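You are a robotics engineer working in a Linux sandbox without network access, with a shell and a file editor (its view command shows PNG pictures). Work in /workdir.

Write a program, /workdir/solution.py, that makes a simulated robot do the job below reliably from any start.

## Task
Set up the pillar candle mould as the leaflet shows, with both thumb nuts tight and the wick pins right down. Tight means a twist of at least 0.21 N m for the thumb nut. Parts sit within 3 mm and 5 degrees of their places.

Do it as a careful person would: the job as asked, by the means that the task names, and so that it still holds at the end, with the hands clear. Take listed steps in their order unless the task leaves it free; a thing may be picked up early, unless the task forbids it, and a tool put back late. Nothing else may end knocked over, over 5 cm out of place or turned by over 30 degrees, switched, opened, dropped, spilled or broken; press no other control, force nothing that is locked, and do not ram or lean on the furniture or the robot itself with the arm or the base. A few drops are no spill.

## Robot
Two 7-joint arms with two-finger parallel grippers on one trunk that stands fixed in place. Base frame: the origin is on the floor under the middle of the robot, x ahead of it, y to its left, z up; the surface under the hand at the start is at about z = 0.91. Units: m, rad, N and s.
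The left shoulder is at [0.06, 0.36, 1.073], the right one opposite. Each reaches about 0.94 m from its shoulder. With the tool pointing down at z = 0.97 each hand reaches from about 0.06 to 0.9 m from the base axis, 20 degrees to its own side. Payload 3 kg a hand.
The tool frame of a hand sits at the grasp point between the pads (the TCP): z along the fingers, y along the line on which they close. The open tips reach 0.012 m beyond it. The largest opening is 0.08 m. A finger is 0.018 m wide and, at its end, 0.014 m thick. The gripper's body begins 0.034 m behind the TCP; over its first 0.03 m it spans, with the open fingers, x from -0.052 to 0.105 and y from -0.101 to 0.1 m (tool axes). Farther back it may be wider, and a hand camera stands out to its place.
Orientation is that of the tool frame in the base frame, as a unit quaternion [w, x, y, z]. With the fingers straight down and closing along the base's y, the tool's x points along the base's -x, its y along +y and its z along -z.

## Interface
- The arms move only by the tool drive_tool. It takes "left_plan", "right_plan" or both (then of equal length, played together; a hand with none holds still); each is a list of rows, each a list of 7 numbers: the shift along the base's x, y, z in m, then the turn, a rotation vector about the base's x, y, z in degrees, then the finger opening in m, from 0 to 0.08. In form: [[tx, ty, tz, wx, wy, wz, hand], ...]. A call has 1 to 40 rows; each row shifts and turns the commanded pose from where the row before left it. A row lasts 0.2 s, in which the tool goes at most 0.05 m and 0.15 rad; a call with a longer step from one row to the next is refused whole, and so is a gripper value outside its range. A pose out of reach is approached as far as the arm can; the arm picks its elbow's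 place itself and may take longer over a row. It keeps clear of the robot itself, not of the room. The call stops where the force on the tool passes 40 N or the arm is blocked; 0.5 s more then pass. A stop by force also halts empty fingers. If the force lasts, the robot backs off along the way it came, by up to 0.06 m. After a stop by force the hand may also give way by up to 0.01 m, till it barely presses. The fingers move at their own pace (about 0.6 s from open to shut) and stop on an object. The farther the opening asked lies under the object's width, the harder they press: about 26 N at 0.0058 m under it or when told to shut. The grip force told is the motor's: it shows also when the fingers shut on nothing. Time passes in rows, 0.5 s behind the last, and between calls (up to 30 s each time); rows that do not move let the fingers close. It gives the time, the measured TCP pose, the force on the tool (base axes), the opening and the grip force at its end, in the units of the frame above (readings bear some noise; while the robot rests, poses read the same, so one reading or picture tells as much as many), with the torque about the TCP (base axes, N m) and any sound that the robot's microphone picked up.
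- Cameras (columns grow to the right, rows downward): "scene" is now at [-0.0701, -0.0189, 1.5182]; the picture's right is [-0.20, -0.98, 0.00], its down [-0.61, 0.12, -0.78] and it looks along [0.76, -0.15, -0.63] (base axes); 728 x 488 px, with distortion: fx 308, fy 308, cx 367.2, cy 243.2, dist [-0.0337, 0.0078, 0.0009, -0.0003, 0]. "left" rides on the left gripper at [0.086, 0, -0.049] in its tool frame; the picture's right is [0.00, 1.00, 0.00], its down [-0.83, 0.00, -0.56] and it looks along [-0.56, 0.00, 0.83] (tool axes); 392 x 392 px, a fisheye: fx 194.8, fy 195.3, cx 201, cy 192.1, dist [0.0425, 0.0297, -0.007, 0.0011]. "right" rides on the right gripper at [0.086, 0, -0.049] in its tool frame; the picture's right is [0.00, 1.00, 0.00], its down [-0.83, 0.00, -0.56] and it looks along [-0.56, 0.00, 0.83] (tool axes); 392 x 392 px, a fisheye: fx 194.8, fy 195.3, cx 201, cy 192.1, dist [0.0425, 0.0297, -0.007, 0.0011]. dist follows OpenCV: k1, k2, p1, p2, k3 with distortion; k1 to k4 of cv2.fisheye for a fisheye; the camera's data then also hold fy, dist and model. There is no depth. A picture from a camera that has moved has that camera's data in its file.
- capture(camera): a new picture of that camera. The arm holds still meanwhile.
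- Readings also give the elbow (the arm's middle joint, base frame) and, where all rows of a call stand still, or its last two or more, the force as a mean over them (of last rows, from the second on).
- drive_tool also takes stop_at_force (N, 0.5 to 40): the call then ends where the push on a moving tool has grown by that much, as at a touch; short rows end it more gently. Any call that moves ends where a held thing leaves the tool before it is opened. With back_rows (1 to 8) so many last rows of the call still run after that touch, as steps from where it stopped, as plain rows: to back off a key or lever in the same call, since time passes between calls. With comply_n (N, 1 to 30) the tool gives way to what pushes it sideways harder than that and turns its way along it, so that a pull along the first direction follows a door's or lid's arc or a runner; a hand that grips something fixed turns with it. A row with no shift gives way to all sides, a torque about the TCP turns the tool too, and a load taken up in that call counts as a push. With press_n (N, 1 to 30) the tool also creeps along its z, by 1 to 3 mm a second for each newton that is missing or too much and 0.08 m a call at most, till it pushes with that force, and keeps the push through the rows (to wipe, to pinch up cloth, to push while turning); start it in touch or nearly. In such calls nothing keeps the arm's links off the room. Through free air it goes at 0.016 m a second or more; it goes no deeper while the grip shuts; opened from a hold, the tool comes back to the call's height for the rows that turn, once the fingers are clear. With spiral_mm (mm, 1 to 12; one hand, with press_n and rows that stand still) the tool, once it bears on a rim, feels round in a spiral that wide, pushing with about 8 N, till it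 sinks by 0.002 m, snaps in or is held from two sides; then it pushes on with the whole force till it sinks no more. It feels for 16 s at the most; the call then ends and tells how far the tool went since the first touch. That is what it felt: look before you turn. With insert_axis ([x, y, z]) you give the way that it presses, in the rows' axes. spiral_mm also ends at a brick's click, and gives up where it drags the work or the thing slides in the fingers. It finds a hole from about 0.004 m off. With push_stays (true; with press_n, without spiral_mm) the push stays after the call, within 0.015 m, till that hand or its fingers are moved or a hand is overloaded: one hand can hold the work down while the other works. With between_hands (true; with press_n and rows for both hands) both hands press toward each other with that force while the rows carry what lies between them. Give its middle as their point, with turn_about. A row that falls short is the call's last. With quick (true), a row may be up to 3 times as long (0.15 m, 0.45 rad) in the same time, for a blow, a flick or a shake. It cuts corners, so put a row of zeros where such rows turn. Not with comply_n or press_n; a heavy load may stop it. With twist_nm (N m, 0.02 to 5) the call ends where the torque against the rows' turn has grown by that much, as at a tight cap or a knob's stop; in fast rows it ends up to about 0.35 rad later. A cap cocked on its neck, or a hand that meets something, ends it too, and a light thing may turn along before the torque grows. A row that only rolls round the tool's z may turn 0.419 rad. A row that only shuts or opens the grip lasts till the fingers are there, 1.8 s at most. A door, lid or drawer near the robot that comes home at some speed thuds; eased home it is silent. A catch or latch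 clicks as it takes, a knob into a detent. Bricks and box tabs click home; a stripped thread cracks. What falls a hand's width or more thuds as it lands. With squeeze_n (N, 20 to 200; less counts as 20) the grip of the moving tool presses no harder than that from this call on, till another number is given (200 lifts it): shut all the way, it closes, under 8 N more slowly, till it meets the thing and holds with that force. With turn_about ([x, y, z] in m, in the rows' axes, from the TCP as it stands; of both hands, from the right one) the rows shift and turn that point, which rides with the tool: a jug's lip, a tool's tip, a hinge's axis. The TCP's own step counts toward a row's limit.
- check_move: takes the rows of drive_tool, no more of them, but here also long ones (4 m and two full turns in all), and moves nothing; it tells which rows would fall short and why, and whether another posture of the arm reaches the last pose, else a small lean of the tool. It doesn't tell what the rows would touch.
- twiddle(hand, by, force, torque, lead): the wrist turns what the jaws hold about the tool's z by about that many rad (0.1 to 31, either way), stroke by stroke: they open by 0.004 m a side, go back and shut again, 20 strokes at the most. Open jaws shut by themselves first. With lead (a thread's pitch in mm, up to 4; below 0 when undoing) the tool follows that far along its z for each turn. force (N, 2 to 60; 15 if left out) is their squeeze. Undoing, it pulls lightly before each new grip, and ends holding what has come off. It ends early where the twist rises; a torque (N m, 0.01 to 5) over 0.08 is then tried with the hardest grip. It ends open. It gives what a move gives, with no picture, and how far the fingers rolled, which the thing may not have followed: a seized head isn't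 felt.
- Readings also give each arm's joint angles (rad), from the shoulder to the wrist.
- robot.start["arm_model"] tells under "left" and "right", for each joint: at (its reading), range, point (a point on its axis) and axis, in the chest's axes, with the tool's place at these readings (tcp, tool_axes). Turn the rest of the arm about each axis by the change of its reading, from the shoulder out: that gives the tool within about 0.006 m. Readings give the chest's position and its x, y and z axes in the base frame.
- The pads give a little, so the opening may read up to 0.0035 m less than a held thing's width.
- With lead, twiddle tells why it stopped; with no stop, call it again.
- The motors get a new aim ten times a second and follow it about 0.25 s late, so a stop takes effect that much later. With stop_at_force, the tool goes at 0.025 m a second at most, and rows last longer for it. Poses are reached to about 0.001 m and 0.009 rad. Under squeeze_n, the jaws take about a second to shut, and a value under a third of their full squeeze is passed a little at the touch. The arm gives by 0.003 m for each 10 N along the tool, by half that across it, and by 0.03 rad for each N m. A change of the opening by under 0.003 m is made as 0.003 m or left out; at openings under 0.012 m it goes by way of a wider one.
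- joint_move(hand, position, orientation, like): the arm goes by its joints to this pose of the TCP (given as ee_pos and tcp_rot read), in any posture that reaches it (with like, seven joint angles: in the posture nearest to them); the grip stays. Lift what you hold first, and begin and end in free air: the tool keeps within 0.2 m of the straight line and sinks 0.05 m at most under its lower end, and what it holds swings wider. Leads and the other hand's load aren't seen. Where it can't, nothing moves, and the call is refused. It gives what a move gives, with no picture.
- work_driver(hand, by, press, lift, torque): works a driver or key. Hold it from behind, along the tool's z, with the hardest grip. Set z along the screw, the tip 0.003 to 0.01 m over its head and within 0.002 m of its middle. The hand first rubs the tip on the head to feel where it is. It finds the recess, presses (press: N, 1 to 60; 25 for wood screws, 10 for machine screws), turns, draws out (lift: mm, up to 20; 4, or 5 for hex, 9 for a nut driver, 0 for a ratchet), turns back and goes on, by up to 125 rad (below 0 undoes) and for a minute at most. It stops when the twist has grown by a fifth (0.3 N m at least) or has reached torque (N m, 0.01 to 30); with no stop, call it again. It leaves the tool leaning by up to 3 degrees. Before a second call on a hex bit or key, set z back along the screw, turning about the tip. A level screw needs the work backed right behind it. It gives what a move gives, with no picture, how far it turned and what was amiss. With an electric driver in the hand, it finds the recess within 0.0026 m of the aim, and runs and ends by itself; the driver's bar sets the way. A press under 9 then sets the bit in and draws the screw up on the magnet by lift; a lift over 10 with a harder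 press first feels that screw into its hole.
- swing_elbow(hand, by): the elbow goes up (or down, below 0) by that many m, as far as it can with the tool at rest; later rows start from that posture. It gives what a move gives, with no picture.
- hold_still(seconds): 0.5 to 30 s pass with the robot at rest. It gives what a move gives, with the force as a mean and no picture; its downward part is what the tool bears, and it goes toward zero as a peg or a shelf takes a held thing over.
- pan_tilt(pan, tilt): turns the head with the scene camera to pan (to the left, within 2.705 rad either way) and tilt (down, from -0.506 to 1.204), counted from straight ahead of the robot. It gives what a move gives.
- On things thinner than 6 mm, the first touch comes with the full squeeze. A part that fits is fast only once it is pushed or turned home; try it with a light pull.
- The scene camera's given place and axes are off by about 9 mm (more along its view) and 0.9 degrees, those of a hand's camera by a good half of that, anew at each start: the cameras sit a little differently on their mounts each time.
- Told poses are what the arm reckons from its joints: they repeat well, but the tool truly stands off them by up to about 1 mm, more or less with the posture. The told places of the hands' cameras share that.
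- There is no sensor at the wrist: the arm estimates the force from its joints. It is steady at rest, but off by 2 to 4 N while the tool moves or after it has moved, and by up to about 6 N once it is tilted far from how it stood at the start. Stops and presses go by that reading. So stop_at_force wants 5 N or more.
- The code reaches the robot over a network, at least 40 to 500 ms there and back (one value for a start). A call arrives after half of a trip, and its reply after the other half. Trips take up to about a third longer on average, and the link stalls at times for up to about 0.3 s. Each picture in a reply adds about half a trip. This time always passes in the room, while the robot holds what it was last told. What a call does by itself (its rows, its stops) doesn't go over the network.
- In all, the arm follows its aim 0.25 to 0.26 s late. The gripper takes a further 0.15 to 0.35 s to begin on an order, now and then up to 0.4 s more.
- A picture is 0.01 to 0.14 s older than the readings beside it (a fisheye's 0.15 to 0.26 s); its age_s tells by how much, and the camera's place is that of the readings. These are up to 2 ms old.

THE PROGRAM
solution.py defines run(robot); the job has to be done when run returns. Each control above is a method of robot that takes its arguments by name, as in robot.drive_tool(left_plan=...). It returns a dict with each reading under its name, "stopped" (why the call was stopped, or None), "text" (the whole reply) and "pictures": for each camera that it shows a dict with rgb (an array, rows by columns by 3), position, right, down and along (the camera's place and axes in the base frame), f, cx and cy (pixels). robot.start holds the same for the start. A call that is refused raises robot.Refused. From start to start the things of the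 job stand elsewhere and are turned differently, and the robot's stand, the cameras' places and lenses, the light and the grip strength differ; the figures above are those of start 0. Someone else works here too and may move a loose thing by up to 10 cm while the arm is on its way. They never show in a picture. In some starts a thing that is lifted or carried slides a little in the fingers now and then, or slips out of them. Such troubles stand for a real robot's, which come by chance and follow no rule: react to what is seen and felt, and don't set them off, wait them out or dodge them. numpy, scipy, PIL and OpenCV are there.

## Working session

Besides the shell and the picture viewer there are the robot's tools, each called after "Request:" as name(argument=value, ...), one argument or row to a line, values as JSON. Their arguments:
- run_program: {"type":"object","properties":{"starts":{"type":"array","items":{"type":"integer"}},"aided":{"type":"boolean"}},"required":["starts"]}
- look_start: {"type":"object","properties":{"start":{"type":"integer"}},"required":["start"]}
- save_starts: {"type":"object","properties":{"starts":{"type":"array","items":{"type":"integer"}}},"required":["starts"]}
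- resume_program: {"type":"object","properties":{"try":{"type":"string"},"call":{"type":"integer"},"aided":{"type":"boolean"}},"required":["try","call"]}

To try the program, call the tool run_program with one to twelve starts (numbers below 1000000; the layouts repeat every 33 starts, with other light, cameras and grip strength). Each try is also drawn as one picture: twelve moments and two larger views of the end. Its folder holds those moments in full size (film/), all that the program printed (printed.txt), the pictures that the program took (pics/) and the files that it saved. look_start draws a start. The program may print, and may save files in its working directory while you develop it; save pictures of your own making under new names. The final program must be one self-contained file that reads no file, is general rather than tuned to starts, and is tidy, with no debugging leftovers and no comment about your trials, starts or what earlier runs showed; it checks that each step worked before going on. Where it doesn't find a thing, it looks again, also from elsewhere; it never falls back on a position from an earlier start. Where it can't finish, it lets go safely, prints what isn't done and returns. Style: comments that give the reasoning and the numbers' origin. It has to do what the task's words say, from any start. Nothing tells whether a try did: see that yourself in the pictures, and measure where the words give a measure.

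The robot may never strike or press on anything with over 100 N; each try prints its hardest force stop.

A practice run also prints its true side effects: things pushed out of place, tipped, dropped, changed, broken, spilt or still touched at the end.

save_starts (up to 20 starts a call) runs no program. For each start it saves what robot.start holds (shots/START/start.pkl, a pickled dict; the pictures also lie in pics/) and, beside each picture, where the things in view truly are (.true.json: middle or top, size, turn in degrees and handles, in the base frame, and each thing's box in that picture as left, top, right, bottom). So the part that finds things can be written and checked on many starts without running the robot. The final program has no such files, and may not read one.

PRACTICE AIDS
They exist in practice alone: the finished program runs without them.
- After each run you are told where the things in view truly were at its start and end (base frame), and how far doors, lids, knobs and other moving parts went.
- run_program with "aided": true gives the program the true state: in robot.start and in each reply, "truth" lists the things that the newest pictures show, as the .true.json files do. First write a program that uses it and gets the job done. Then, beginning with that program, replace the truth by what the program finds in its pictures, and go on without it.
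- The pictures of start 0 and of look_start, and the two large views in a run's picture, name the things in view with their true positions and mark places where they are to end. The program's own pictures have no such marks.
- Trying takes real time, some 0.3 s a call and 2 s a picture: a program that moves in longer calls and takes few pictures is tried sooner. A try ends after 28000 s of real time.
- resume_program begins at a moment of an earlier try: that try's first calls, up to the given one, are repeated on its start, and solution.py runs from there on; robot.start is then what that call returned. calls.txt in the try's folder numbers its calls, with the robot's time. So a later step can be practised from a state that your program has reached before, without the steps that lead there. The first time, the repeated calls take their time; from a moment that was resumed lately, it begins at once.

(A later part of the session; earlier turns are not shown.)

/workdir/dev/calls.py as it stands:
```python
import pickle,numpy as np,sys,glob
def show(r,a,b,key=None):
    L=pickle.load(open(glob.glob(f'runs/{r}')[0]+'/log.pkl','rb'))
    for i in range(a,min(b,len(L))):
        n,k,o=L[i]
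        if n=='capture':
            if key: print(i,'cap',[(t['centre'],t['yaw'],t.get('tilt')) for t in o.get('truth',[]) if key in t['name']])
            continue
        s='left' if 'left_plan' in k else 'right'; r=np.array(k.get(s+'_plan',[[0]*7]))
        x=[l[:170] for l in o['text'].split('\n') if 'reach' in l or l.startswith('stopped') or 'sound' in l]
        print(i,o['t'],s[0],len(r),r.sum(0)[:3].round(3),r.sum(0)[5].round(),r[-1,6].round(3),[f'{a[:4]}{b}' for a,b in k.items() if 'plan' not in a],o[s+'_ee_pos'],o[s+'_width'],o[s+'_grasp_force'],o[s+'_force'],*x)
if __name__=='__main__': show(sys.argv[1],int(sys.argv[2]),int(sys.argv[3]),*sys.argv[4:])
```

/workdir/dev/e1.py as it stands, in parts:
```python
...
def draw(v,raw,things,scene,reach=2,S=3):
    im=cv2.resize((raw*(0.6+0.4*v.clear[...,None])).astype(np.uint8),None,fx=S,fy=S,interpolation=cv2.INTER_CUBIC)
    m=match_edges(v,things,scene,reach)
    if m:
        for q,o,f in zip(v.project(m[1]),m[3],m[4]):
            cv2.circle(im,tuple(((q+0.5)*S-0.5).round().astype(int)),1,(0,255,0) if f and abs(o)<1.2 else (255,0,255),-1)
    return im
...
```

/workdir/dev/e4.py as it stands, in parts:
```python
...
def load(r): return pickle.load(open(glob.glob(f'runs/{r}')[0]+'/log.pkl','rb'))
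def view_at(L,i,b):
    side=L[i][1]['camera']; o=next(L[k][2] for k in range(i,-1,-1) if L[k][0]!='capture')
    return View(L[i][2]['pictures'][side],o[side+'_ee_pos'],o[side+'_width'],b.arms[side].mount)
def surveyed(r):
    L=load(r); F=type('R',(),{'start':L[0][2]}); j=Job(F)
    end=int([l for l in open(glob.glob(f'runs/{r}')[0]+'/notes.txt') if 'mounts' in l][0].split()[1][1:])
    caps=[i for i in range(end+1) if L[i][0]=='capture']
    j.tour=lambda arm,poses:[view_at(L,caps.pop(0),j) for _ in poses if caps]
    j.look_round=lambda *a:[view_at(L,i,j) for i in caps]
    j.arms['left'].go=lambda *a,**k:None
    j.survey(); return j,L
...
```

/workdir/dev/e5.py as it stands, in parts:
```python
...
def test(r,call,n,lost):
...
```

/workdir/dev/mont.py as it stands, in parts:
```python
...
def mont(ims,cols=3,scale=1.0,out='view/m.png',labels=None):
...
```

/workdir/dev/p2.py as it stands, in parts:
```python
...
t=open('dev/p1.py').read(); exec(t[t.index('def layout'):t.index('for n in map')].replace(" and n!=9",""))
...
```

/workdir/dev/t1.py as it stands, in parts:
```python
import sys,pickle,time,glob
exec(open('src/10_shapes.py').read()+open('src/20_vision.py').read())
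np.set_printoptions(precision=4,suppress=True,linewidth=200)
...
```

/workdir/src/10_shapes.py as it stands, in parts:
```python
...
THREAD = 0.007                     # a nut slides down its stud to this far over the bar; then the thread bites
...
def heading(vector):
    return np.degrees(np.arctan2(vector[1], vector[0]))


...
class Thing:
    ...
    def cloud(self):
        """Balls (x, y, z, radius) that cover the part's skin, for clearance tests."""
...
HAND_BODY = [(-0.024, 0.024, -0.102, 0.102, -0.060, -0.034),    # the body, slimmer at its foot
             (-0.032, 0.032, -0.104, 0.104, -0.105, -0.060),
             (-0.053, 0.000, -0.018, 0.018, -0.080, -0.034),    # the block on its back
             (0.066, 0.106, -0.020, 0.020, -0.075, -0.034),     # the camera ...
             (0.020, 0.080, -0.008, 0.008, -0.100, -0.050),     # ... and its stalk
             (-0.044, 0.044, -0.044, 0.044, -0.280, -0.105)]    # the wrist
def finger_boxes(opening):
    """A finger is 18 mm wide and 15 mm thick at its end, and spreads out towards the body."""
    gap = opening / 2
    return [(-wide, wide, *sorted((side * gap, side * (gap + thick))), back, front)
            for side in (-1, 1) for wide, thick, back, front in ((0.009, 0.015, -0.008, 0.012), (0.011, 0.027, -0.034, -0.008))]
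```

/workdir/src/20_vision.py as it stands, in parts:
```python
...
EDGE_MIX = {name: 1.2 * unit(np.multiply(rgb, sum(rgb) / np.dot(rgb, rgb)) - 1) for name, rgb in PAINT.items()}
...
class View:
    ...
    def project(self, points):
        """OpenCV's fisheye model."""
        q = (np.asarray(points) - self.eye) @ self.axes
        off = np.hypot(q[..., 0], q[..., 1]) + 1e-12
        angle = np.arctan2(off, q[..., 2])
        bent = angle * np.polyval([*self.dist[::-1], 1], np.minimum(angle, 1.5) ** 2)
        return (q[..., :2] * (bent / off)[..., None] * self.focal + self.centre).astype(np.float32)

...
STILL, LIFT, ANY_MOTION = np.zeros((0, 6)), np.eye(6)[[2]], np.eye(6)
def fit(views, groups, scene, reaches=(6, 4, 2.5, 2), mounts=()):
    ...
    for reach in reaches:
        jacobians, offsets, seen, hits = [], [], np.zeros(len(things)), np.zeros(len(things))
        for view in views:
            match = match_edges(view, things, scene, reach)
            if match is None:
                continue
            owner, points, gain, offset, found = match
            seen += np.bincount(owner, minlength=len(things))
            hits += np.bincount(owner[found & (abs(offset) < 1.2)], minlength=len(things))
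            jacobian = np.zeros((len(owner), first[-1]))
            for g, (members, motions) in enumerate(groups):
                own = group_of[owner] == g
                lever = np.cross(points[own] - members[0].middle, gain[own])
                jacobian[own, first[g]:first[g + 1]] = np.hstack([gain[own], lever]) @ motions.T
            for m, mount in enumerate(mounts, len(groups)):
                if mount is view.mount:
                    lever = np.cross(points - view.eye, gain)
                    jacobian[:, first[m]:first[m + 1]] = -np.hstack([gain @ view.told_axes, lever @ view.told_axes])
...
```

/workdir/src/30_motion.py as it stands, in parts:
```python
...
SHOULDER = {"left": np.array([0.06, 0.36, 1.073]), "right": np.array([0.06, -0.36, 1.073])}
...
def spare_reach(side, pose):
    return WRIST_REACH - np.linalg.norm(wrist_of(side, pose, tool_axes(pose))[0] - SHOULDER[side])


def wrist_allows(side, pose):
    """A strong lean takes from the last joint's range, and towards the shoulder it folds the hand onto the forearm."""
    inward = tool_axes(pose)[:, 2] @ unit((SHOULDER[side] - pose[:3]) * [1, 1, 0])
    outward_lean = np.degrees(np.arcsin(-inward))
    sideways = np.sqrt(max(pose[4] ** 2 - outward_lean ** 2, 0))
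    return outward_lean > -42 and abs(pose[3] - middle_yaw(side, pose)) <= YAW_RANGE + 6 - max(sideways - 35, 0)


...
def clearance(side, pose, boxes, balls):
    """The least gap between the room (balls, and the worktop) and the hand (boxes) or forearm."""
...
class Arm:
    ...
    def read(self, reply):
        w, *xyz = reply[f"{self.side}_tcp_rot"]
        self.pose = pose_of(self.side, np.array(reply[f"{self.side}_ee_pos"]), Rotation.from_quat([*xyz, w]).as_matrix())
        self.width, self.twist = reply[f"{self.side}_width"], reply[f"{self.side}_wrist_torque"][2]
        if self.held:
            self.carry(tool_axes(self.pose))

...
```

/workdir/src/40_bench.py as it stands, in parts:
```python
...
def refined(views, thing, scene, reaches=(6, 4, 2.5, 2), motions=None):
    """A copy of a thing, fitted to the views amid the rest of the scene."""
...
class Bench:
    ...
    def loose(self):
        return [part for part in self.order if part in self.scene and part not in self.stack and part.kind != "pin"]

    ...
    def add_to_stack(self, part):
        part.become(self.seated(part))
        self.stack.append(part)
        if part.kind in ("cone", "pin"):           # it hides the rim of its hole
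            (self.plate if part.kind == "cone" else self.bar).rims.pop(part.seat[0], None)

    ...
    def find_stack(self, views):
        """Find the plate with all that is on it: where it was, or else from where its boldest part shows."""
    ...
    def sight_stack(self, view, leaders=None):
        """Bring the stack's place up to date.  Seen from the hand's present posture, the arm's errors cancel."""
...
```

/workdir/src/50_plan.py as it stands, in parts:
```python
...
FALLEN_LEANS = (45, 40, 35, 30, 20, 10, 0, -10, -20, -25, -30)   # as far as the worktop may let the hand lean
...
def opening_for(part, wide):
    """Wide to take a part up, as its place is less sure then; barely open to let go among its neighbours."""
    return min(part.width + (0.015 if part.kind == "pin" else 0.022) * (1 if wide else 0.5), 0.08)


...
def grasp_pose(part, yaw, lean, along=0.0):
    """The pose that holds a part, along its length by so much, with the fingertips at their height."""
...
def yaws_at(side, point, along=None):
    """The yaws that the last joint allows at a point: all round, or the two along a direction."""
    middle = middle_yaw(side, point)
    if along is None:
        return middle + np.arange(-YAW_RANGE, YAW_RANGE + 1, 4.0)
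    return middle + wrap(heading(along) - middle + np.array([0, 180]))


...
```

```bash
cd /workdir; python3 dev/calls.py 026_start59 118 124 narrow; python3 - <<'E'
import pickle,numpy as np
L=pickle.load(open('runs/026_start59/log.pkl','rb'))
print(L[122][2]['text'][:900])
for i in (124,126,128,130,136,138,140,142,146,150,160,166):
    n,k,o=L[i]
    if n=='capture': print(i,[(t['name'][:14],np.round(t['centre'],4).tolist(),t.get('yaw'),t.get('tilt')) for t in o.get('truth',[]) if any(s in t['name'] for s in('tube','leaf'))])
E
sed -n '/#142/,$p' runs/026_start59/notes.txt | cut -c1-200; ls runs/026_start59 runs/026_start59/film; cat dev/p4.py
```

```text
118 214.4 l 3 [ 0. -0. -0.] -0.0 0.064 [] [0.9221, 0.0417, 0.9816] 0.064 0.0 [0.5, -1.2, 1.0]
119 216.6 l 3 [0. 0. 0.] 0.0 0.0 ['sque30'] [0.9221, 0.0417, 0.9817] 0.0409 28.8 [0.6, -1.3, 1.1]
120 cap [([0.928, 0.039, 0.95], -67.0, 0)]
121 218.0 l 2 [-0.001  0.     0.02 ] 0.0 0.0 [] [0.9209, 0.0419, 1.0026] 0.0409 28.6 [2.3, -1.2, 0.6]
122 219.8 l 8 [-0.018  0.007  0.154] 0.0 0.0 [] [0.9107, 0.046, 1.1132] 0.0253 0.6 [1.0, -3.2, 1.7] stopped in row 6 (left hand): the held thing left the tool; the commanded pose is now the measured one
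123 228.5 l 40 [-0.148  0.054  0.017] 279.0 0.08 [] [0.7634, 0.1011, 1.1289] 0.08 0.1 [0.2, 1.1, -1.2]
t: 219.8
left_ee_pos: [0.9107, 0.046, 1.1132]
left_tcp_rot: [0.096, 0.893, -0.235, 0.371]
left_force: [1.0, -3.2, 1.7]
left_wrist_torque: [0.15, 0.44, 0.55]
left_width: 0.0253
left_grasp_force: 0.6
left_joint angles: [0.093, 1.03, 0.56, 0.768, -0.436, 0.649, -3.204]
left_elbow: [0.3619, 0.2878, 1.1762]
right_ee_pos: [0.3617, -0.4213, 1.2386]
right_tcp_rot: [-0.001, -0.345, 0.939, 0.0]
right_force: [-0.2, -0.6, 0.3]
right_wrist_torque: [0.15, -0.12, 0.04]
right_width: 0.069
right_grasp_force: 0.1
right_joint angles: [-0.218, -0.777, 0.012, 2.33, 0.007, 1.59, -0.913]
right_elbow: [-0.0989, -0.3239, 1.356]
left joints allow a turn about the tool's z of: [0.524, -5.585]
chest position: [-0.0001, 0.0002, 1.0731]
chest axes: [[1.0, 0.0, 0.0], [0.0, 1.0, -0.0001], [0.0, 0.0001, 1.0]]
head pan, tilt: [-0.227, 0.625]
stopped in row 6 (left hand): the held thing left the tool; the commanded pose i
136 [('narrow mould t', [0.852, -0.005, 0.931], -59.0, 90), ('medium mould t', [0.629, 0.111, 0.95], -151.0, 0), ('wide mould tub', [0.761, 0.085, 0.95], -51.0, 0), ('leaflet', [0.987, -0.239, 1.043], -84.0, 0)]
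142 [('narrow mould t', [0.852, -0.005, 0.931], -59.0, 90), ('medium mould t', [0.629, 0.111, 0.95], -151.0, 0), ('wide mould tub', [0.761, 0.085, 0.95], -51.0, 0), ('leaflet', [0.987, -0.239, 1.043], -84.0, 0)]
150 [('narrow mould t', [0.852, -0.005, 0.931], -59.0, 90), ('medium mould t', [0.629, 0.111, 0.95], -151.0, 0), ('wide mould tub', [0.761, 0.085, 0.95], -51.0, 0)]
160 [('narrow mould t', [0.852, -0.005, 0.931], -59.0, 90), ('medium mould t', [0.629, 0.111, 0.95], -151.0, 0), ('wide mould tub', [0.761, 0.085, 0.95], -51.0, 0), ('leaflet', [0.987, -0.239, 1.043], -84.0, 0)]
166 [('narrow mould t', [0.852, -0.005, 0.931], -59.0, 90), ('medium mould t', [0.629, 0.111, 0.95], -151.0, 0), ('wide mould tub', [0.761, 0.085, 0.95], -51.0, 0), ('leaflet', [0.987, -0.239, 1.043], -84.0, 0)]
 271.8 #142 identify narrow tube 0.92/25t90* 0.87/419t90 0.73/12t0 0.40/20t90
 271.8 #142 FERRY narrow tube left [0.582,0.1481,0.9305,-222.6332,45.,0.] 0.007038 to [0.576,0.016,0.99] 180 -22.69
 278.6 #144 stop stopped in row 8 (left hand): the force on the tool passed i 
 278.6 #144 MISHAP the hand did not get where it was sent
 302.2 #154 find stack 0.8857 [-1.4189,1.7172,0.] -0.4926
 302.2 #154 gone narrow tube 0.1323 189
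 302.2 #154 identify narrow tube 0.92/179t90* 0.25/182t0 0.25/89t0 0.15/164t0
 332.8 #166 identify narrow tube 0.86/418t90* 0.41/17t90 0.33/7t90 0.22/386t0
 332.8 #166 GIVE UP neither hand can get at the narrow tube
runs/026_start59:
calls.txt
film
film.png
log.pkl
notes.txt
pics
printed.txt
solution.py

runs/026_start59/film:
00_0s.png
01_20s.png
02_46s.png
03_73s.png
04_97s.png
05_115s.png
06_138s.png
07_166s.png
08_198s.png
09_242s.png
10_289s.png
11_342s.png
import sys; B=sys.argv[1:]; sys.argv=sys.argv[:1]
exec(open('dev/p2.py').read())
def plan_img(j,extra=()):
    S=900; im=np.full((int(0.7*S),int(1.0*S),3),255,np.uint8)
    def px(p): return (int((0.35-p[1])*S),int((1.1-p[0])*S))
    col={'red':(220,0,0),'yellow':(200,180,0),'blue':(0,0,220),'tube':(0,170,200),'bar':(0,160,0),'nut':(160,110,0),'leaflet':(200,200,200)}
    for t in j.scene:
        for b in t.cloud(): cv2.circle(im,px(b),1,col.get(t.colour,(80,80,80)),-1)
    for x in np.arange(0.4,1.11,0.1): cv2.putText(im,f'{x:.1f}',px((x,0.35)),0,0.4,(0,0,0))
    for y in np.arange(-0.6,0.31,0.1): cv2.putText(im,f'{y:.1f}',px((0.41,y)),0,0.4,(0,0,0))
    return im
if B:
    ims=[]
    for n in map(int,B):
        j=dry(n); ims.append(plan_img(j))
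        for t in j.scene: print('  ',t.name,t.p.round(3),round(heading(t.R[:,0])),end=';')
        print()
    mont(ims,2,0.8)
```

```bash
cd /workdir; export OMP_NUM_THREADS=1; cat dev/p2.py; cat dev/e1.py; cat > dev/d1.py <<'E'
import sys; sys.argv=sys.argv[:1]
exec(open('dev/e5.py').read())
j=test('026_start59',144,3,3)
t=j.tubes[0]; print(t.p,t.middle,t.R[:,2],heading(t.R[:,2]))
lf=[x for x in j.scene if x.kind=='leaflet'][0]; print(lf.p,heading(lf.R[:,0]))
balls=j.balls([t,*j.loose()])
for side in SHOULDER:
  for along in (0.025,0,-0.025):
    for lean in FALLEN_LEANS:
      for yaw in yaws_at(side,t.middle,t.R[:,2]):
        p=grasp_pose(t,yaw,lean,along)
        if along==0.025 or lean in(45,20,0): print(side,along,lean,round(yaw),'reach %.3f'%spare_reach(side,p),wrist_allows(side,p),'cl %.3f'%clearance(side,p,HAND_BODY+finger_boxes(opening_for(t,True)),balls),'self %.3f'%clearance(side,p,HAND_BODY,t.cloud()))
E
python3 dev/d1.py
```

```text
import sys; A=sys.argv[1:]; sys.argv=sys.argv[:1]
exec(open('dev/e1.py').read()); exec(open('src/50_plan.py').read()); exec(open('src/60_job.py').read())
import json,os
t=open('dev/p1.py').read(); exec(t[t.index('def layout'):t.index('for n in map')].replace(" and n!=9",""))
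class R0: start=pickle.load(open('shots/0/start.pkl','rb'))
class Dry(Job):
    def survey(s):
        S=layout(s.n)
        if not any(t.kind=='holder' for t in S): S.append(Thing('holder',None,np.mean([t.p for t in S if t.kind=='pin'],0)-0.006*Z,turn(Z,90)))
        for t in S:
            m=next((x for x in s.order+[s.plate,s.holder] if x.kind==t.kind and x.size==t.size and x not in s.scene),None)
            if m: m.p,m.R=t.p,t.R
            if m or t.kind=='leaflet': s.scene.append(m or t)
        for p in s.pins: p.R=s.holder.R@turn(Z,90)
        s.grid.top=((s.grid.xy[...,0]>0.47)&(s.grid.xy[...,1]<0.2)).astype(np.uint8); s.out=[]
        s.miss=[p.name for p in s.order if p not in s.scene]
    def take(s,part,g): s.arms[g.side].held=part; s.arms[g.side].hold=g.hold; s.g=g
    def set_down(s,arm,place,yaw):
        p=arm.held; s.out.append(f'[{p.name} {s.g.side[0]}{s.g.pose[4]:.0f} {s.g.room*1000:.0f} {p.p[:2].round(2)}->{place.p[:2].round(2)}'+(f' t{p.tilt:.0f}->{place.tilt:.0f}' if p.tilt>5 else '')+']')
        if not stands(place): place=place.resting(turn(Z,heading(place.R[:,2])+90)@turn(X,87.2 if p.kind=='pin' else 0 if place.tilt<40 or (p.kind=='tube' and place.tilt>150) else 90 if place.tilt<140 else 180))
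        p.become(place); arm.held=None
    def insert(s,part,yaw):
        put=best_put('right',s.g.hold,s.seated(part),s.balls([part]),0.01)
        s.add_to_stack(part); s.hand.held=None
        if s.g.room<0.004 or put.room<0.001 or s.g.pose[4] not in(0,10): s.out.append(f'{part.kind}{s.g.pose[4]:.0f}:{s.g.room*1000:.0f}/{put.room*1000:.0f}')
    def clamp(s):
        s.tight=True
        for n in s.nuts:
            n.p=n.p-THREAD*Z; yaws=middle_yaw("right",n.p)+np.arange(148,-152,-8.); b=s.balls([n,s.bar,s.plate])
            f=sum(clearance("right",grasp_pose(n,y,0),HAND_BODY+finger_boxes(0.04),b)>0.002 for y in yaws)
            if f<len(yaws): s.out.append(f'sweep{f*8}')
def dry(n,cls=Dry):
    j=cls(R0); j.n=n; t0=time.time()
    try: j.work(); res=''
    except GiveUp as e: res='GIVEUP '+str(e)
    print(n,j.miss or '',' '.join(j.out).replace('  ',' '),res,f'{time.time()-t0:.0f}s',flush=True); return j
for n in map(int,A): dry(n)
exec(open('dev/replay.py').read())
src=''.join(open(f).read() for f in sorted(glob.glob('src/[1-4]*.py')))
exec(src)
NOTES=[]
def note(*a): NOTES.append(' '.join(np.array2string(x,precision=4,separator=',').replace(' ','') if isinstance(x,np.ndarray) else f'{x:.2f}' if isinstance(x,float) else str(x) for x in a))
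def err(th,T):
    key={'cone':th.colour,'tube':str(th.size),'pin':'wick'}.get(th.kind,th.kind)
    c=[t for t in T if key in t['name']]
    if not c: return None,np.zeros(2),0
    t=min(c,key=lambda t:np.linalg.norm(t['centre'][:2]-th.p[:2]))
    p=th.p if th.kind!='leaflet' else th.p+0.097*turn(Z,heading(th.R[:,0]))@X
    e=(p[:2]-t['centre'][:2])*1000
    return t,e,(wrap(heading(th.R[:,0])-t['yaw']) if th.kind=='plate' else wrap(2*(heading(th.R[:,0])-t['yaw']+90*(th.kind=='leaflet')))/2 if not th.solids[0].round else 0)
def draw(v,raw,things,scene,reach=2,S=3):
    im=cv2.resize((raw*(0.6+0.4*v.clear[...,None])).astype(np.uint8),None,fx=S,fy=S,interpolation=cv2.INTER_CUBIC)
    m=match_edges(v,things,scene,reach)
    if m:
        for q,o,f in zip(v.project(m[1]),m[3],m[4]):
            cv2.circle(im,tuple(((q+0.5)*S-0.5).round().astype(int)),1,(0,255,0) if f and abs(o)<1.2 else (255,0,255),-1)
    return im
VIEWS=[]
_vi=View.__init__
def vi(s,picture,*a,**k): _vi(s,picture,*a,**k); s.raw=picture['rgb']; VIEWS.append(s)
View.__init__=vi
if __name__=='__main__' and len(sys.argv)>1:
  for r in sys.argv[1:]:
    NOTES.clear(); VIEWS.clear(); F=Fake(r); t0=time.time(); b=Bench(F); res='ok'
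    try: b.survey()
    except (GiveUp,End) as e: res=str(e)
    T=truths(F.log); E={}
    for t in b.scene: E.setdefault(t.kind,[]).append(err(t,T)[1:])
    print(r[5:],res,f'{time.time()-t0:.0f}s',' '.join(f"{k}:{max(np.linalg.norm(e) for e,_ in v):.1f}"+(f"/{v[0][1]:.1f}" if v[0][1] else '') for k,v in E.items()))
    print('      ',' | '.join(n.replace('identify ','') for n in NOTES if 'mounts' not in n and 'cone' not in n and not n.startswith('pin')),'pins',[n.split()[1] for n in NOTES if n.startswith('pin')])
    pickle.dump([(t.kind,t.size,t.p,t.R) for t in b.scene],open(f'dev/scene_{int(r.split("start")[1])%33}.pkl','wb'))
026_start59 ok 2s 8 stack 3
   find stack 0.89 [-1.437,3.4743,0.] -0.60
   identify narrow tube 0.92/178t90* 0.25/182t0 0.25/89t0 0.15/164t0
   identify narrow tube 0.86/418t90* 0.47/17t90 0.33/7t90 0.22/386t0
   => plate [ 0.7231 -0.2371  0.91  ] 0 [-1.9  3.9] -0.6 (0, [0.725, -0.241, 0.978])
   => narrow tube [ 0.8177 -0.026   0.9305] 90 [-34.3 -21. ] 0 (90, [0.852, -0.005, 0.931])
[ 0.8177 -0.026   0.9305] [ 0.852  -0.0054  0.9305] [0.8567 0.5158 0.    ] 31.050894288350072
[ 0.8906 -0.2399  0.91  ] 5.0
left 0.025 45 31 reach -0.195 True cl -0.006 self 0.007
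left 0.025 45 -149 reach -0.019 True cl -0.008 self -0.013
left 0.025 40 31 reach -0.183 True cl -0.011 self 0.009
left 0.025 40 -149 reach -0.023 True cl -0.008 self -0.013
left 0.025 35 31 reach -0.171 True cl -0.016 self 0.009
left 0.025 35 -149 reach -0.028 True cl -0.009 self -0.012
left 0.025 30 31 reach -0.159 True cl -0.019 self 0.009
left 0.025 30 -149 reach -0.034 True cl -0.010 self -0.010
left 0.025 20 31 reach -0.135 True cl -0.022 self 0.010
left 0.025 20 -149 reach -0.050 True cl -0.011 self -0.003
left 0.025 10 31 reach -0.111 True cl -0.022 self 0.045
left 0.025 10 -149 reach -0.068 True cl -0.011 self 0.045
left 0.025 0 31 reach -0.089 True cl -0.015 self 0.054
left 0.025 0 -149 reach -0.089 True cl -0.015 self 0.054
left 0.025 -10 31 reach -0.068 True cl -0.011 self 0.006
left 0.025 -10 -149 reach -0.111 True cl -0.022 self 0.011
left 0.025 -20 31 reach -0.050 True cl -0.011 self 0.005
left 0.025 -20 -149 reach -0.135 True cl -0.022 self 0.010
left 0.025 -25 31 reach -0.042 True cl -0.011 self 0.002
left 0.025 -25 -149 reach -0.147 True cl -0.021 self 0.006
left 0.025 -30 31 reach -0.034 True cl -0.010 self -0.003
left 0.025 -30 -149 reach -0.159 True cl -0.019 self -0.003
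left 0 45 31 reach -0.178 True cl -0.019 self -0.009
left 0 45 -149 reach -0.007 True cl -0.005 self -0.009
left 0 20 31 reach -0.119 True cl -0.021 self 0.001
left 0 20 -149 reach -0.037 True cl -0.002 self 0.001
left 0 0 31 reach -0.075 True cl -0.009 self 0.054
left 0 0 -149 reach -0.075 True cl -0.009 self 0.054
left -0.025 45 31 reach -0.161 True cl -0.021 self -0.013
left -0.025 45 -149 reach 0.004 True cl -0.006 self 0.007
left -0.025 20 31 reach -0.104 True cl -0.009 self -0.003
left -0.025 20 -149 reach -0.024 True cl 0.013 self 0.010
left -0.025 0 31 reach -0.061 True cl 0.002 self 0.054
left -0.025 0 -149 reach -0.061 True cl 0.002 self 0.054
right 0.025 45 31 reach -0.266 False cl -0.034 self 0.007
right 0.025 45 211 reach 0.025 True cl -0.039 self -0.013
right 0.025 40 31 reach -0.248 True cl -0.019 self 0.009
right 0.025 40 211 reach 0.018 True cl -0.047 self -0.013
right 0.025 35 31 reach -0.230 True cl -0.016 self 0.009
right 0.025 35 211 reach 0.009 True cl -0.051 self -0.012
right 0.025 30 31 reach -0.211 True cl -0.019 self 0.009
right 0.025 30 211 reach -0.002 True cl -0.035 self -0.010
right 0.025 20 31 reach -0.172 True cl -0.022 self 0.010
right 0.025 20 211 reach -0.028 True cl -0.011 self -0.003
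right 0.025 10 31 reach -0.133 True cl -0.022 self 0.045
right 0.025 10 211 reach -0.060 True cl -0.011 self 0.045
right 0.025 0 31 reach -0.095 True cl -0.015 self 0.054
right 0.025 0 211 reach -0.095 True cl -0.015 self 0.054
right 0.025 -10 31 reach -0.060 True cl -0.011 self 0.006
right 0.025 -10 211 reach -0.133 True cl -0.022 self 0.011
right 0.025 -20 31 reach -0.028 True cl -0.011 self 0.005
right 0.025 -20 211 reach -0.172 True cl -0.022 self 0.010
right 0.025 -25 31 reach -0.014 True cl -0.016 self 0.002
right 0.025 -25 211 reach -0.191 True cl -0.021 self 0.006
right 0.025 -30 31 reach -0.002 True cl -0.035 self -0.003
right 0.025 -30 211 reach -0.211 True cl -0.019 self -0.003
right 0 45 31 reach -0.241 False cl -0.019 self -0.009
right 0 45 211 reach 0.049 True cl -0.015 self -0.009
right 0 20 31 reach -0.147 True cl -0.021 self 0.001
right 0 20 211 reach -0.003 True cl -0.007 self 0.001
right 0 0 31 reach -0.070 True cl -0.009 self 0.054
right 0 0 211 reach -0.070 True cl -0.009 self 0.054
right -0.025 45 31 reach -0.216 False cl -0.021 self -0.013
right -0.025 45 211 reach 0.074 True cl -0.006 self 0.007
right -0.025 20 31 reach -0.123 True cl -0.009 self -0.003
right -0.025 20 211 reach 0.022 True cl -0.007 self 0.010
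right -0.025 0 31 reach -0.046 True cl 0.002 self 0.054
right -0.025 0 211 reach -0.046 True cl 0.002 self 0.054
```

```bash
cd /workdir; export OMP_NUM_THREADS=1; grep -B3 "MISHAP" runs/026_start65/notes.txt | head -8 | cut -c1-150;  grep -B2 -A8 "MISHAP" runs/026_start54/notes.txt | cut -c1-150; grep -B12 -A14 "MISHAP the pin" runs/026_start65/notes.txt | cut -c1-150
```

```text
 202.8 #95 FERRY medium cone left [0.8631,0.0767,0.9316,-24.4304,-20.,0.] 0.01 to [0.528,-0.096,0.91] 0 -89.26
 215.8 #99 sight medium cone [0.1808,-0.3214] 0.899 99
 220.1 #102 sight medium cone [0.6731,-0.3872] 0.4554 112
 220.1 #102 MISHAP the medium cone is not where it was
--
 275.8 #123 FERRY medium cone left [0.8634,0.0764,0.9316,-24.4442,-20.,0.] 0.01 to [0.528,-0.096,0.91] 0 -89.26
 287.5 #126 sight medium cone [-0.3482,0.3842] 0.7778 99
 291.8 #129 sight medium cone [0.3262,-0.1629] 0.2946 112
 319.8 #176 sight wide tube [-0.8742,-2.2702] 0.7121 132
 323.8 #179 sight wide tube [0.2312,0.0477] 0.487 154
 323.8 #179 MISHAP the wide tube is not where it was
 340.4 #188 find stack 0.6228 [0.1277,-0.89,0.] 0.2634
 340.4 #188 identify wide tube 0.93/288t0* 0.28/314t90 0.13/303t90 0.09/164t90
 368.8 #200 identify wide tube 0.49/496t0 0.16/468t90 0.00/0t0 0.00/0t0
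 368.8 #200 identify wide tube 0.50/494t1 0.49/495t179 0.48/496t179 0.47/496t1
 368.8 #200 seat? wide tube 0.3182 22 [2.3551,16.2539,0.] 0.5
 406.8 #216 find stack 0.7533 [-0.207,0.3709,0.] -0.09098
 406.8 #216 identify wide tube 0.66/1064t0 0.22/1050t90 0.03/473t0 0.02/602t90
 406.8 #216 identify wide tube 0.34/247t8 0.16/291t136 0.16/413t137 0.15/413t45
2137.2 #977 nut 1 -0.134 0.7237 76 296
2161.7 #995 wind 1 45 24 0/14 -5/14 1/11 -18/8 19/8 27/11 10/14 3/14 15/14 8/14 -11/11 -7/8 33/8 23/11 14/14
2169.3 #998 sight pin [0.0106,0.3449] 0.9744 39
2173.8 #1001 sight pin [-0.678,0.3121] 0.84 50
2182.2 #1006 grip pin right 0.005665 [-22.6597,10.,0.] 0.0132
2182.2 #1007 hold [-21.169,1.4346,114.0501] 0.5333 12
2191.7 #1011 held pin [-0.2501,-0.0914,-0.] 0.5333 11 0.0132
2191.7 #1011 stack [0.0094,0.0015] -0.2466 0.8025 81
2194.5 #1013 stack [-0.2214,-0.0328] 0.04302 0.8395 81
2211.5 #1020 insert pin [0.,0.] short -0.2 [-0.2049,-0.936]
2215.8 #1023 stack [-0.1878,-0.0279] -0.04446 0.7895 76
2215.8 #1023 PLACED pin 3.537 0.07692 39
2215.8 #1023 MISHAP the pin does not sit on its seat
2234.4 #1031 find stack 0.7575 [0.2732,-0.287,-0.] 0.08703
2234.4 #1031 identify pin 0.25/56t87 0.20/56t87 0.16/55t87 0.00/0t0
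2234.4 #1031 identify pin 0.83/95t2* 0.82/95t3 0.82/95t2 0.82/94t3
2234.4 #1031 seat? pin 0.7661 124 [0.7165,-0.0289,0.] 0.6816
2260.7 #1039 identify pin 0.00/0t87 0.00/0t87 0.00/0t87 0.00/0t0
2260.7 #1039 identify pin 0.84/116t0* 0.84/116t0 0.84/116t0 0.84/118t0
2260.7 #1039 seat? pin 0.7532 158 [0.6076,0.293,0.] 0.6948
2268.2 #1041 sight pin [0.4624,1.2466] 1 39
2272.6 #1044 sight pin [-0.1058,0.206] 0.88 50
2281.0 #1049 grip pin right 0.001799 [-22.6597,10.,0.] 0.0132
2281.0 #1050 hold [-21.0644,0.3836,113.8761] 0.6 12
2290.3 #1054 held pin [0.0443,-1.9632,-0.] 0.6 11 0.0132
2290.3 #1054 stack [0.0845,0.0127] -0.1908 0.759 83
2293.2 #1056 stack [0.129,0.0188] -0.008931 0.8182 77
```

```bash
cd /workdir; export OMP_NUM_THREADS=1; cat > dev/d2.py <<'E'
import sys; sys.argv=sys.argv[:1]
exec(open('dev/e4.py').read())
ims=[]
def crop(im,v,t,S=3,h=210):
    c=(v.project(t.middle)*S).astype(int); x=int(np.clip(c[0]-h,0,im.shape[1]-2*h)); y=int(np.clip(c[1]-h,0,im.shape[0]-2*h)); return im[y:y+2*h,x:x+2*h]
j,L=surveyed('026_start65')
for i in (102,129):
    v=view_at(L,i,j); c=refined([v],j.cones[1],j.scene,(8,5,3,2)); print(c.support); ims.append(crop(draw(v,v.raw,[c],[c]),v,c))
for p in j.order[:9]: j.add_to_stack(p)
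for n in j.nuts: n.p=n.p-THREAD*Z
v=view_at(L,1015 if L[1015][0]=='capture' else 1013,j); j.sight_stack(v); j.add_to_stack(j.pins[0])
v=view_at(L,1023,j); j.sight_stack(v,[j.bar]); c=refined([v],j.pins[0],j.scene,motions=LIFT); print(c.support,c.p-j.pins[0].p); ims.append(crop(draw(v,v.raw,[j.pins[0]],j.scene),v,c))
j,L=surveyed('026_start54')
for i in (176,179):
    v=view_at(L,i,j); c=refined([v],j.tubes[2],j.scene,(8,5,3,2)); print(c.support); ims.append(crop(draw(v,v.raw,[c],[c],S=2),v,c,2))
mont(ims,3)
E
python3 dev/d2.py
```

```text
0.4375
0.3392857142857143
0.35 [0.     0.     0.0002]
0.7121212121212122
0.4805194805194805
```

View /workdir/view/m.png

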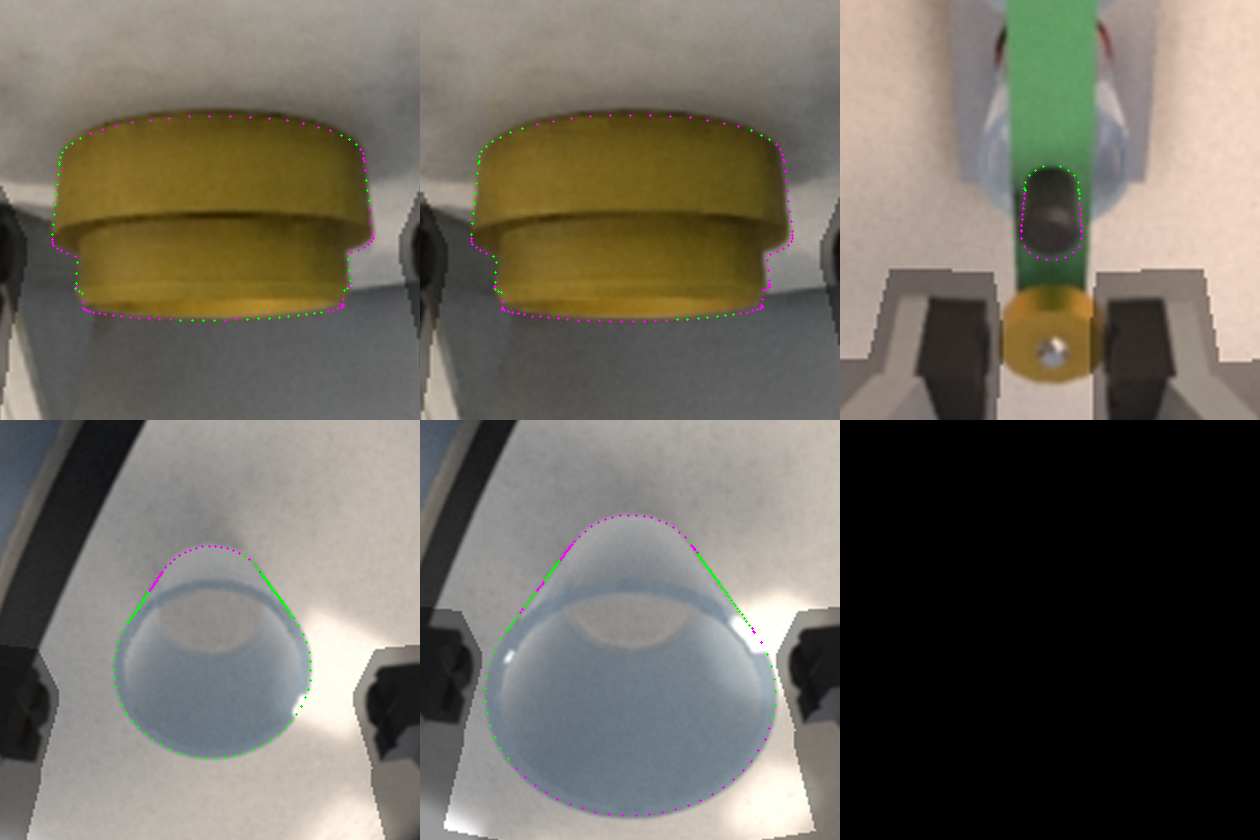

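```bash
cd /workdir; export OMP_NUM_THREADS=1; python3 - <<'E'
import re
def sub(f,a,b):
    s=open(f).read(); assert s.count(a)==1,(f,a,s.count(a)); open(f,'w').write(s.replace(a,b))
sub('src/20_vision.py','''            hits += np.bincount(owner[found & (abs(offset) < 1.2)], minlength=len(things))
''','''            near = abs(offset) < np.maximum(1.2, 0.0009 * np.linalg.norm(gain, axis=1))    # close up, the chamfers show
            hits += np.bincount(owner[found & near], minlength=len(things))
''')
E
python3 dev/d2.py
```

```text
0.7053571428571429
0.7321428571428571
0.375 [0.     0.     0.0002]
0.7121212121212122
0.7012987012987013
```

```bash
cd /workdir; grep -h "PLACED pin" runs/02[456]*/notes.txt | awk '{printf "%.1f/%.2f/%d  ",$5,$6,$7}'; echo; grep -h "PLACED nut" runs/02[456]*/notes.txt | awk '{printf "%.1f/%.2f/%d  ",$5,$6,$7}'; echo;  grep -h "PLACED bar" runs/02[456]*/notes.txt | awk '{printf "%.1f/%.2f/%d  ",$5,$6,$7}'; echo; grep -h "PLACED .* tube" runs/02[456]*/notes.txt | awk '{printf "%.1f/%.2f/%d  ",$6,$7,$8}'; echo; grep -h "PLACED .* cone" runs/02[456]*/notes.txt | awk '{printf "%.1f/%.2f/%d  ",$6,$7,$8}'; echo; grep -h "insert" runs/02[456]*/notes.txt | awk '{print $(NF-4),$(NF-3),$(NF-1)}' | sort | awk '{a[$1" "$2]=a[$1" "$2]" "$3} END{for(k in a) print k,a[k]}'
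```

```text
-1.9/0.37/27  -0.6/0.74/38  -0.6/0.87/38  -0.3/0.55/40  -1.5/0.60/30  -2.0/0.67/27  -1.9/0.43/28  -1.3/0.43/30  -2.0/0.33/30  -2.4/0.68/28  -1.6/0.63/30  -1.5/0.70/30  -2.4/0.37/27  -2.1/0.41/27  -2.0/0.36/28  -2.4/0.44/25  -1.1/0.67/27  0.0/0.81/36  0.1/0.35/40  -0.5/0.35/40  -2.4/0.46/28  3.5/0.08/39  -1.5/0.43/30  -1.7/0.63/30  
1.5/0.93/58  0.2/0.89/57  0.5/0.95/60  -0.0/0.87/61  0.2/0.92/61  0.5/0.97/60  -0.1/0.86/58  0.1/0.95/60  1.0/0.85/59  0.8/0.83/59  0.5/0.95/57  0.2/0.86/57  0.0/0.92/60  0.0/0.90/60  0.3/0.88/59  0.5/0.91/58  
1.2/0.89/119  0.4/0.89/119  1.1/0.93/119  0.5/0.92/119  0.9/0.92/119  0.4/0.88/121  0.4/0.87/119  1.8/0.86/119  
0.5/0.97/118  1.0/0.53/128  0.4/0.37/95  -0.1/0.93/124  -0.2/0.69/130  0.2/0.45/130  0.6/0.88/126  0.3/0.55/130  0.1/0.70/126  0.1/0.86/126  0.3/0.61/130  0.4/0.65/130  0.5/0.85/124  -0.0/0.70/128  0.5/0.65/128  0.1/0.94/117  0.1/0.74/126  0.5/0.61/126  0.9/0.98/133  0.6/0.70/136  0.1/0.95/117  -0.2/0.65/130  0.6/0.83/126  0.1/0.97/121  0.6/0.86/130  0.4/0.71/128  
-0.1/0.78/46  0.8/0.76/51  0.2/0.87/45  -0.8/0.78/45  0.5/0.79/53  0.2/0.78/55  0.1/0.84/56  0.0/0.77/53  -0.1/0.88/52  -0.2/0.78/49  -0.4/0.78/54  0.1/0.75/48  1.1/0.73/51  -0.0/0.81/53  0.3/0.81/47  0.1/0.82/49  0.0/0.86/50  -0.2/0.82/51  -0.0/0.74/57  -0.2/0.80/54  -0.3/0.81/47  0.1/0.80/50  0.5/0.82/51  -0.2/0.88/50  -0.0/0.80/54  -0.1/0.80/54  -0.3/0.82/45  0.1/0.81/52  -0.1/0.84/51  
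tube [0.,0.]  -0.09974 -0.09974 -0.09974 -0.1997 -0.1997 -0.1997 -0.1997 -0.2997 -0.2997 -0.3997 0.0002608 0.0002626 0.0002676 0.1003 0.1003 0.1003 0.1003 0.1003 0.1003 0.2003 0.2003 0.2003 0.2003 0.2003 0.4003 0.6642
pin [0.0098,-3.]  101.1
pin [-0.0393,11.9999]  100.9
pin [0.0196,-6.]  101.1
pin [0.0393,-11.9999]  100.8
pin [0.0743,2.9991]  100.9
pin [0.,0.]  -0.09996 -0.09996 -0.09996 -0.2 -0.2 -0.2 -0.2 -0.2 -0.2 -0.3 -0.3 -0.4 -0.4 -0.4 -0.4 -0.4 -0.5 -0.6 -0.7 0.2 100.8 101.1 3.671e-05 4.191e-05
pin [-0.0098,3.]  101
pin [-2.1,-0.0069]  3.838e-05
pin [-0.0196,6.]  100.9
cone [0.,0.]  -0.09988 -0.09989 -0.09989 -0.09989 -0.09989 -0.1999 -0.1999 -0.1999 -0.1999 -0.1999 -0.3999 -0.4999 0.0001094 0.000112 0.0001129 0.0001154 0.0001197 0.1001 0.1001 0.1001 0.1001 0.1001 0.1001 0.2001 0.2001 0.2001 0.2001 0.2001 0.6001
pin [0.0294,-9.]  100.9
pin [-0.0294,9.]  101.2
pin [-0.0743,-2.9991]  -0.3
nut [0.,0.]  0.1 0.1 0.2 0.2 0.3 0.3 0.3 0.3001 0.4 0.4 0.5 0.5 0.6 0.6 0.7 3.74e-05
bar [0.,0.]  -0.09992 -0.09992 -0.09992 -0.1999 -0.2999 0.4001 2.5 2.7 8.123e-05
```

```bash
cd /workdir; export OMP_NUM_THREADS=1; grep -l "insert pin.*short 10" runs/02[456]*/notes.txt; for r in $(grep -l "insert pin.*short 10" runs/02[456]*/notes.txt); do grep -B7 -m1 "insert pin.*short 10" $r | cut -c1-120; done; cat > dev/d3.py <<'E'
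import sys; B=sys.argv[1:]; sys.argv=sys.argv[:1]
exec(open('dev/e4.py').read())
ims=[]
def crop(im,v,t,S=3,h=100):
    c=(v.project(t.middle)*S).astype(int); x=int(np.clip(c[0]-h,0,im.shape[1]-2*h)); y=int(np.clip(c[1]-h,0,im.shape[0]-2*h)); return im[y:y+2*h,x:x+2*h]
for r in B:
    j,L=surveyed(r)
    for p in j.order[:9]: j.add_to_stack(p)
    for n in j.nuts: n.p=n.p-THREAD*Z
    N=open(f'runs/{r}/notes.txt').read().split('\n')
    calls=[int(l.split()[1][1:]) for l in N if 'PLACED pin' in l]
    last=[int(l.split()[1][1:]) for l in N if ' nut 1 ' in l][-1]
    j.find_stack([view_at(L,last,j)]); out=[]
    for pin,i in zip(j.pins,calls):
        v=view_at(L,i,j); j.add_to_stack(pin); j.sight_stack(v,[j.bar])
        for mix in (np.full(3,-0.2),np.array([0,-0.6,0])):
            EDGE_MIX['pin']=mix; c=refined([v],pin,j.scene,motions=LIFT); out.append(f'{(c.p-pin.p)[2]*1000:.1f}/{c.support:.2f}')
        out.append('|'); ims.append(crop(draw(v,v.raw,[pin],j.scene),v,pin))
    print(r,*out)
mont(ims,6)
E
python3 dev/d3.py 026_start33 026_start36 026_start38 026_start40 026_start41 026_start53 026_start60 026_start65
```

```text
runs/026_start36/notes.txt
runs/026_start38/notes.txt
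 901.5 #607 sight pin [0.4032,0.0518] 0.8431 51
 907.9 #612 grip pin right 0.01 [17.2135,10.,0.] 0.0132
 907.9 #613 hold [-20.0563,0.9672,114.7643] 0.6 11
 914.4 #617 held pin [-0.2369,-0.143,-0.] 0.6 11 0.0132
 914.4 #617 stack [0.4025,0.7125] -0.1697 0.7059 68
 916.5 #619 stack [-0.2899,0.5166] 0.2608 0.6719 64
 923.1 #624 stop stopped in row 6 (right hand): the force on the tool changed 
 923.1 #624 insert pin [0.,0.] short 100.8 [0.2803,0.0672]
 858.2 #566 sight pin [-0.1918,0.0291] 0.8627 51
 864.5 #571 grip pin right 0.01 [-17.1731,10.,0.] 0.0132
 864.5 #572 hold [-19.9164,2.2821,113.7532] 0.5333 10
 872.1 #576 held pin [-0.1228,-0.2663,0.] 0.6 11 0.0132
 872.1 #576 stack [0.5395,0.0017] 0.1859 0.85 80
 874.1 #578 stack [-0.1386,-0.0008] -0.06483 0.8667 75
 880.8 #583 stop stopped in row 7 (right hand): the force on the tool changed 
 880.8 #583 insert pin [0.,0.] short 101.1 [-0.1378,-0.1965]
026_start33 -1.6/0.34 -1.7/0.72 | -0.4/0.71 -0.4/0.95 | -0.6/0.87 -1.2/0.97 |
026_start36 -0.3/0.55 -1.4/0.60 | -1.5/0.63 -1.4/0.80 | -1.9/0.74 -1.9/0.96 |
026_start38 -1.9/0.46 -1.8/0.86 | -1.3/0.57 -1.2/0.77 | -2.0/0.37 -1.5/0.63 |
026_start40 -2.3/0.68 -2.3/0.71 | -1.6/0.63 -1.5/0.80 | -1.4/0.70 -1.3/0.80 |
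026_start41 -2.3/0.41 -2.2/0.63 | -2.1/0.41 -2.0/0.48 | -2.0/0.32 -1.7/0.57 |
026_start53 -2.3/0.44 -2.1/0.72 | -0.7/0.79 -0.6/0.84 | 0.0/0.81 -0.0/0.86 |
026_start60 0.3/0.38 -1.4/0.67 | -0.4/0.42 -0.3/0.55 | -2.4/0.50 -2.4/0.61 |
026_start65 -2.4/0.25 -2.4/0.61 | -1.9/0.39 -1.9/0.71 | -1.6/0.67 -1.5/0.73 |
```

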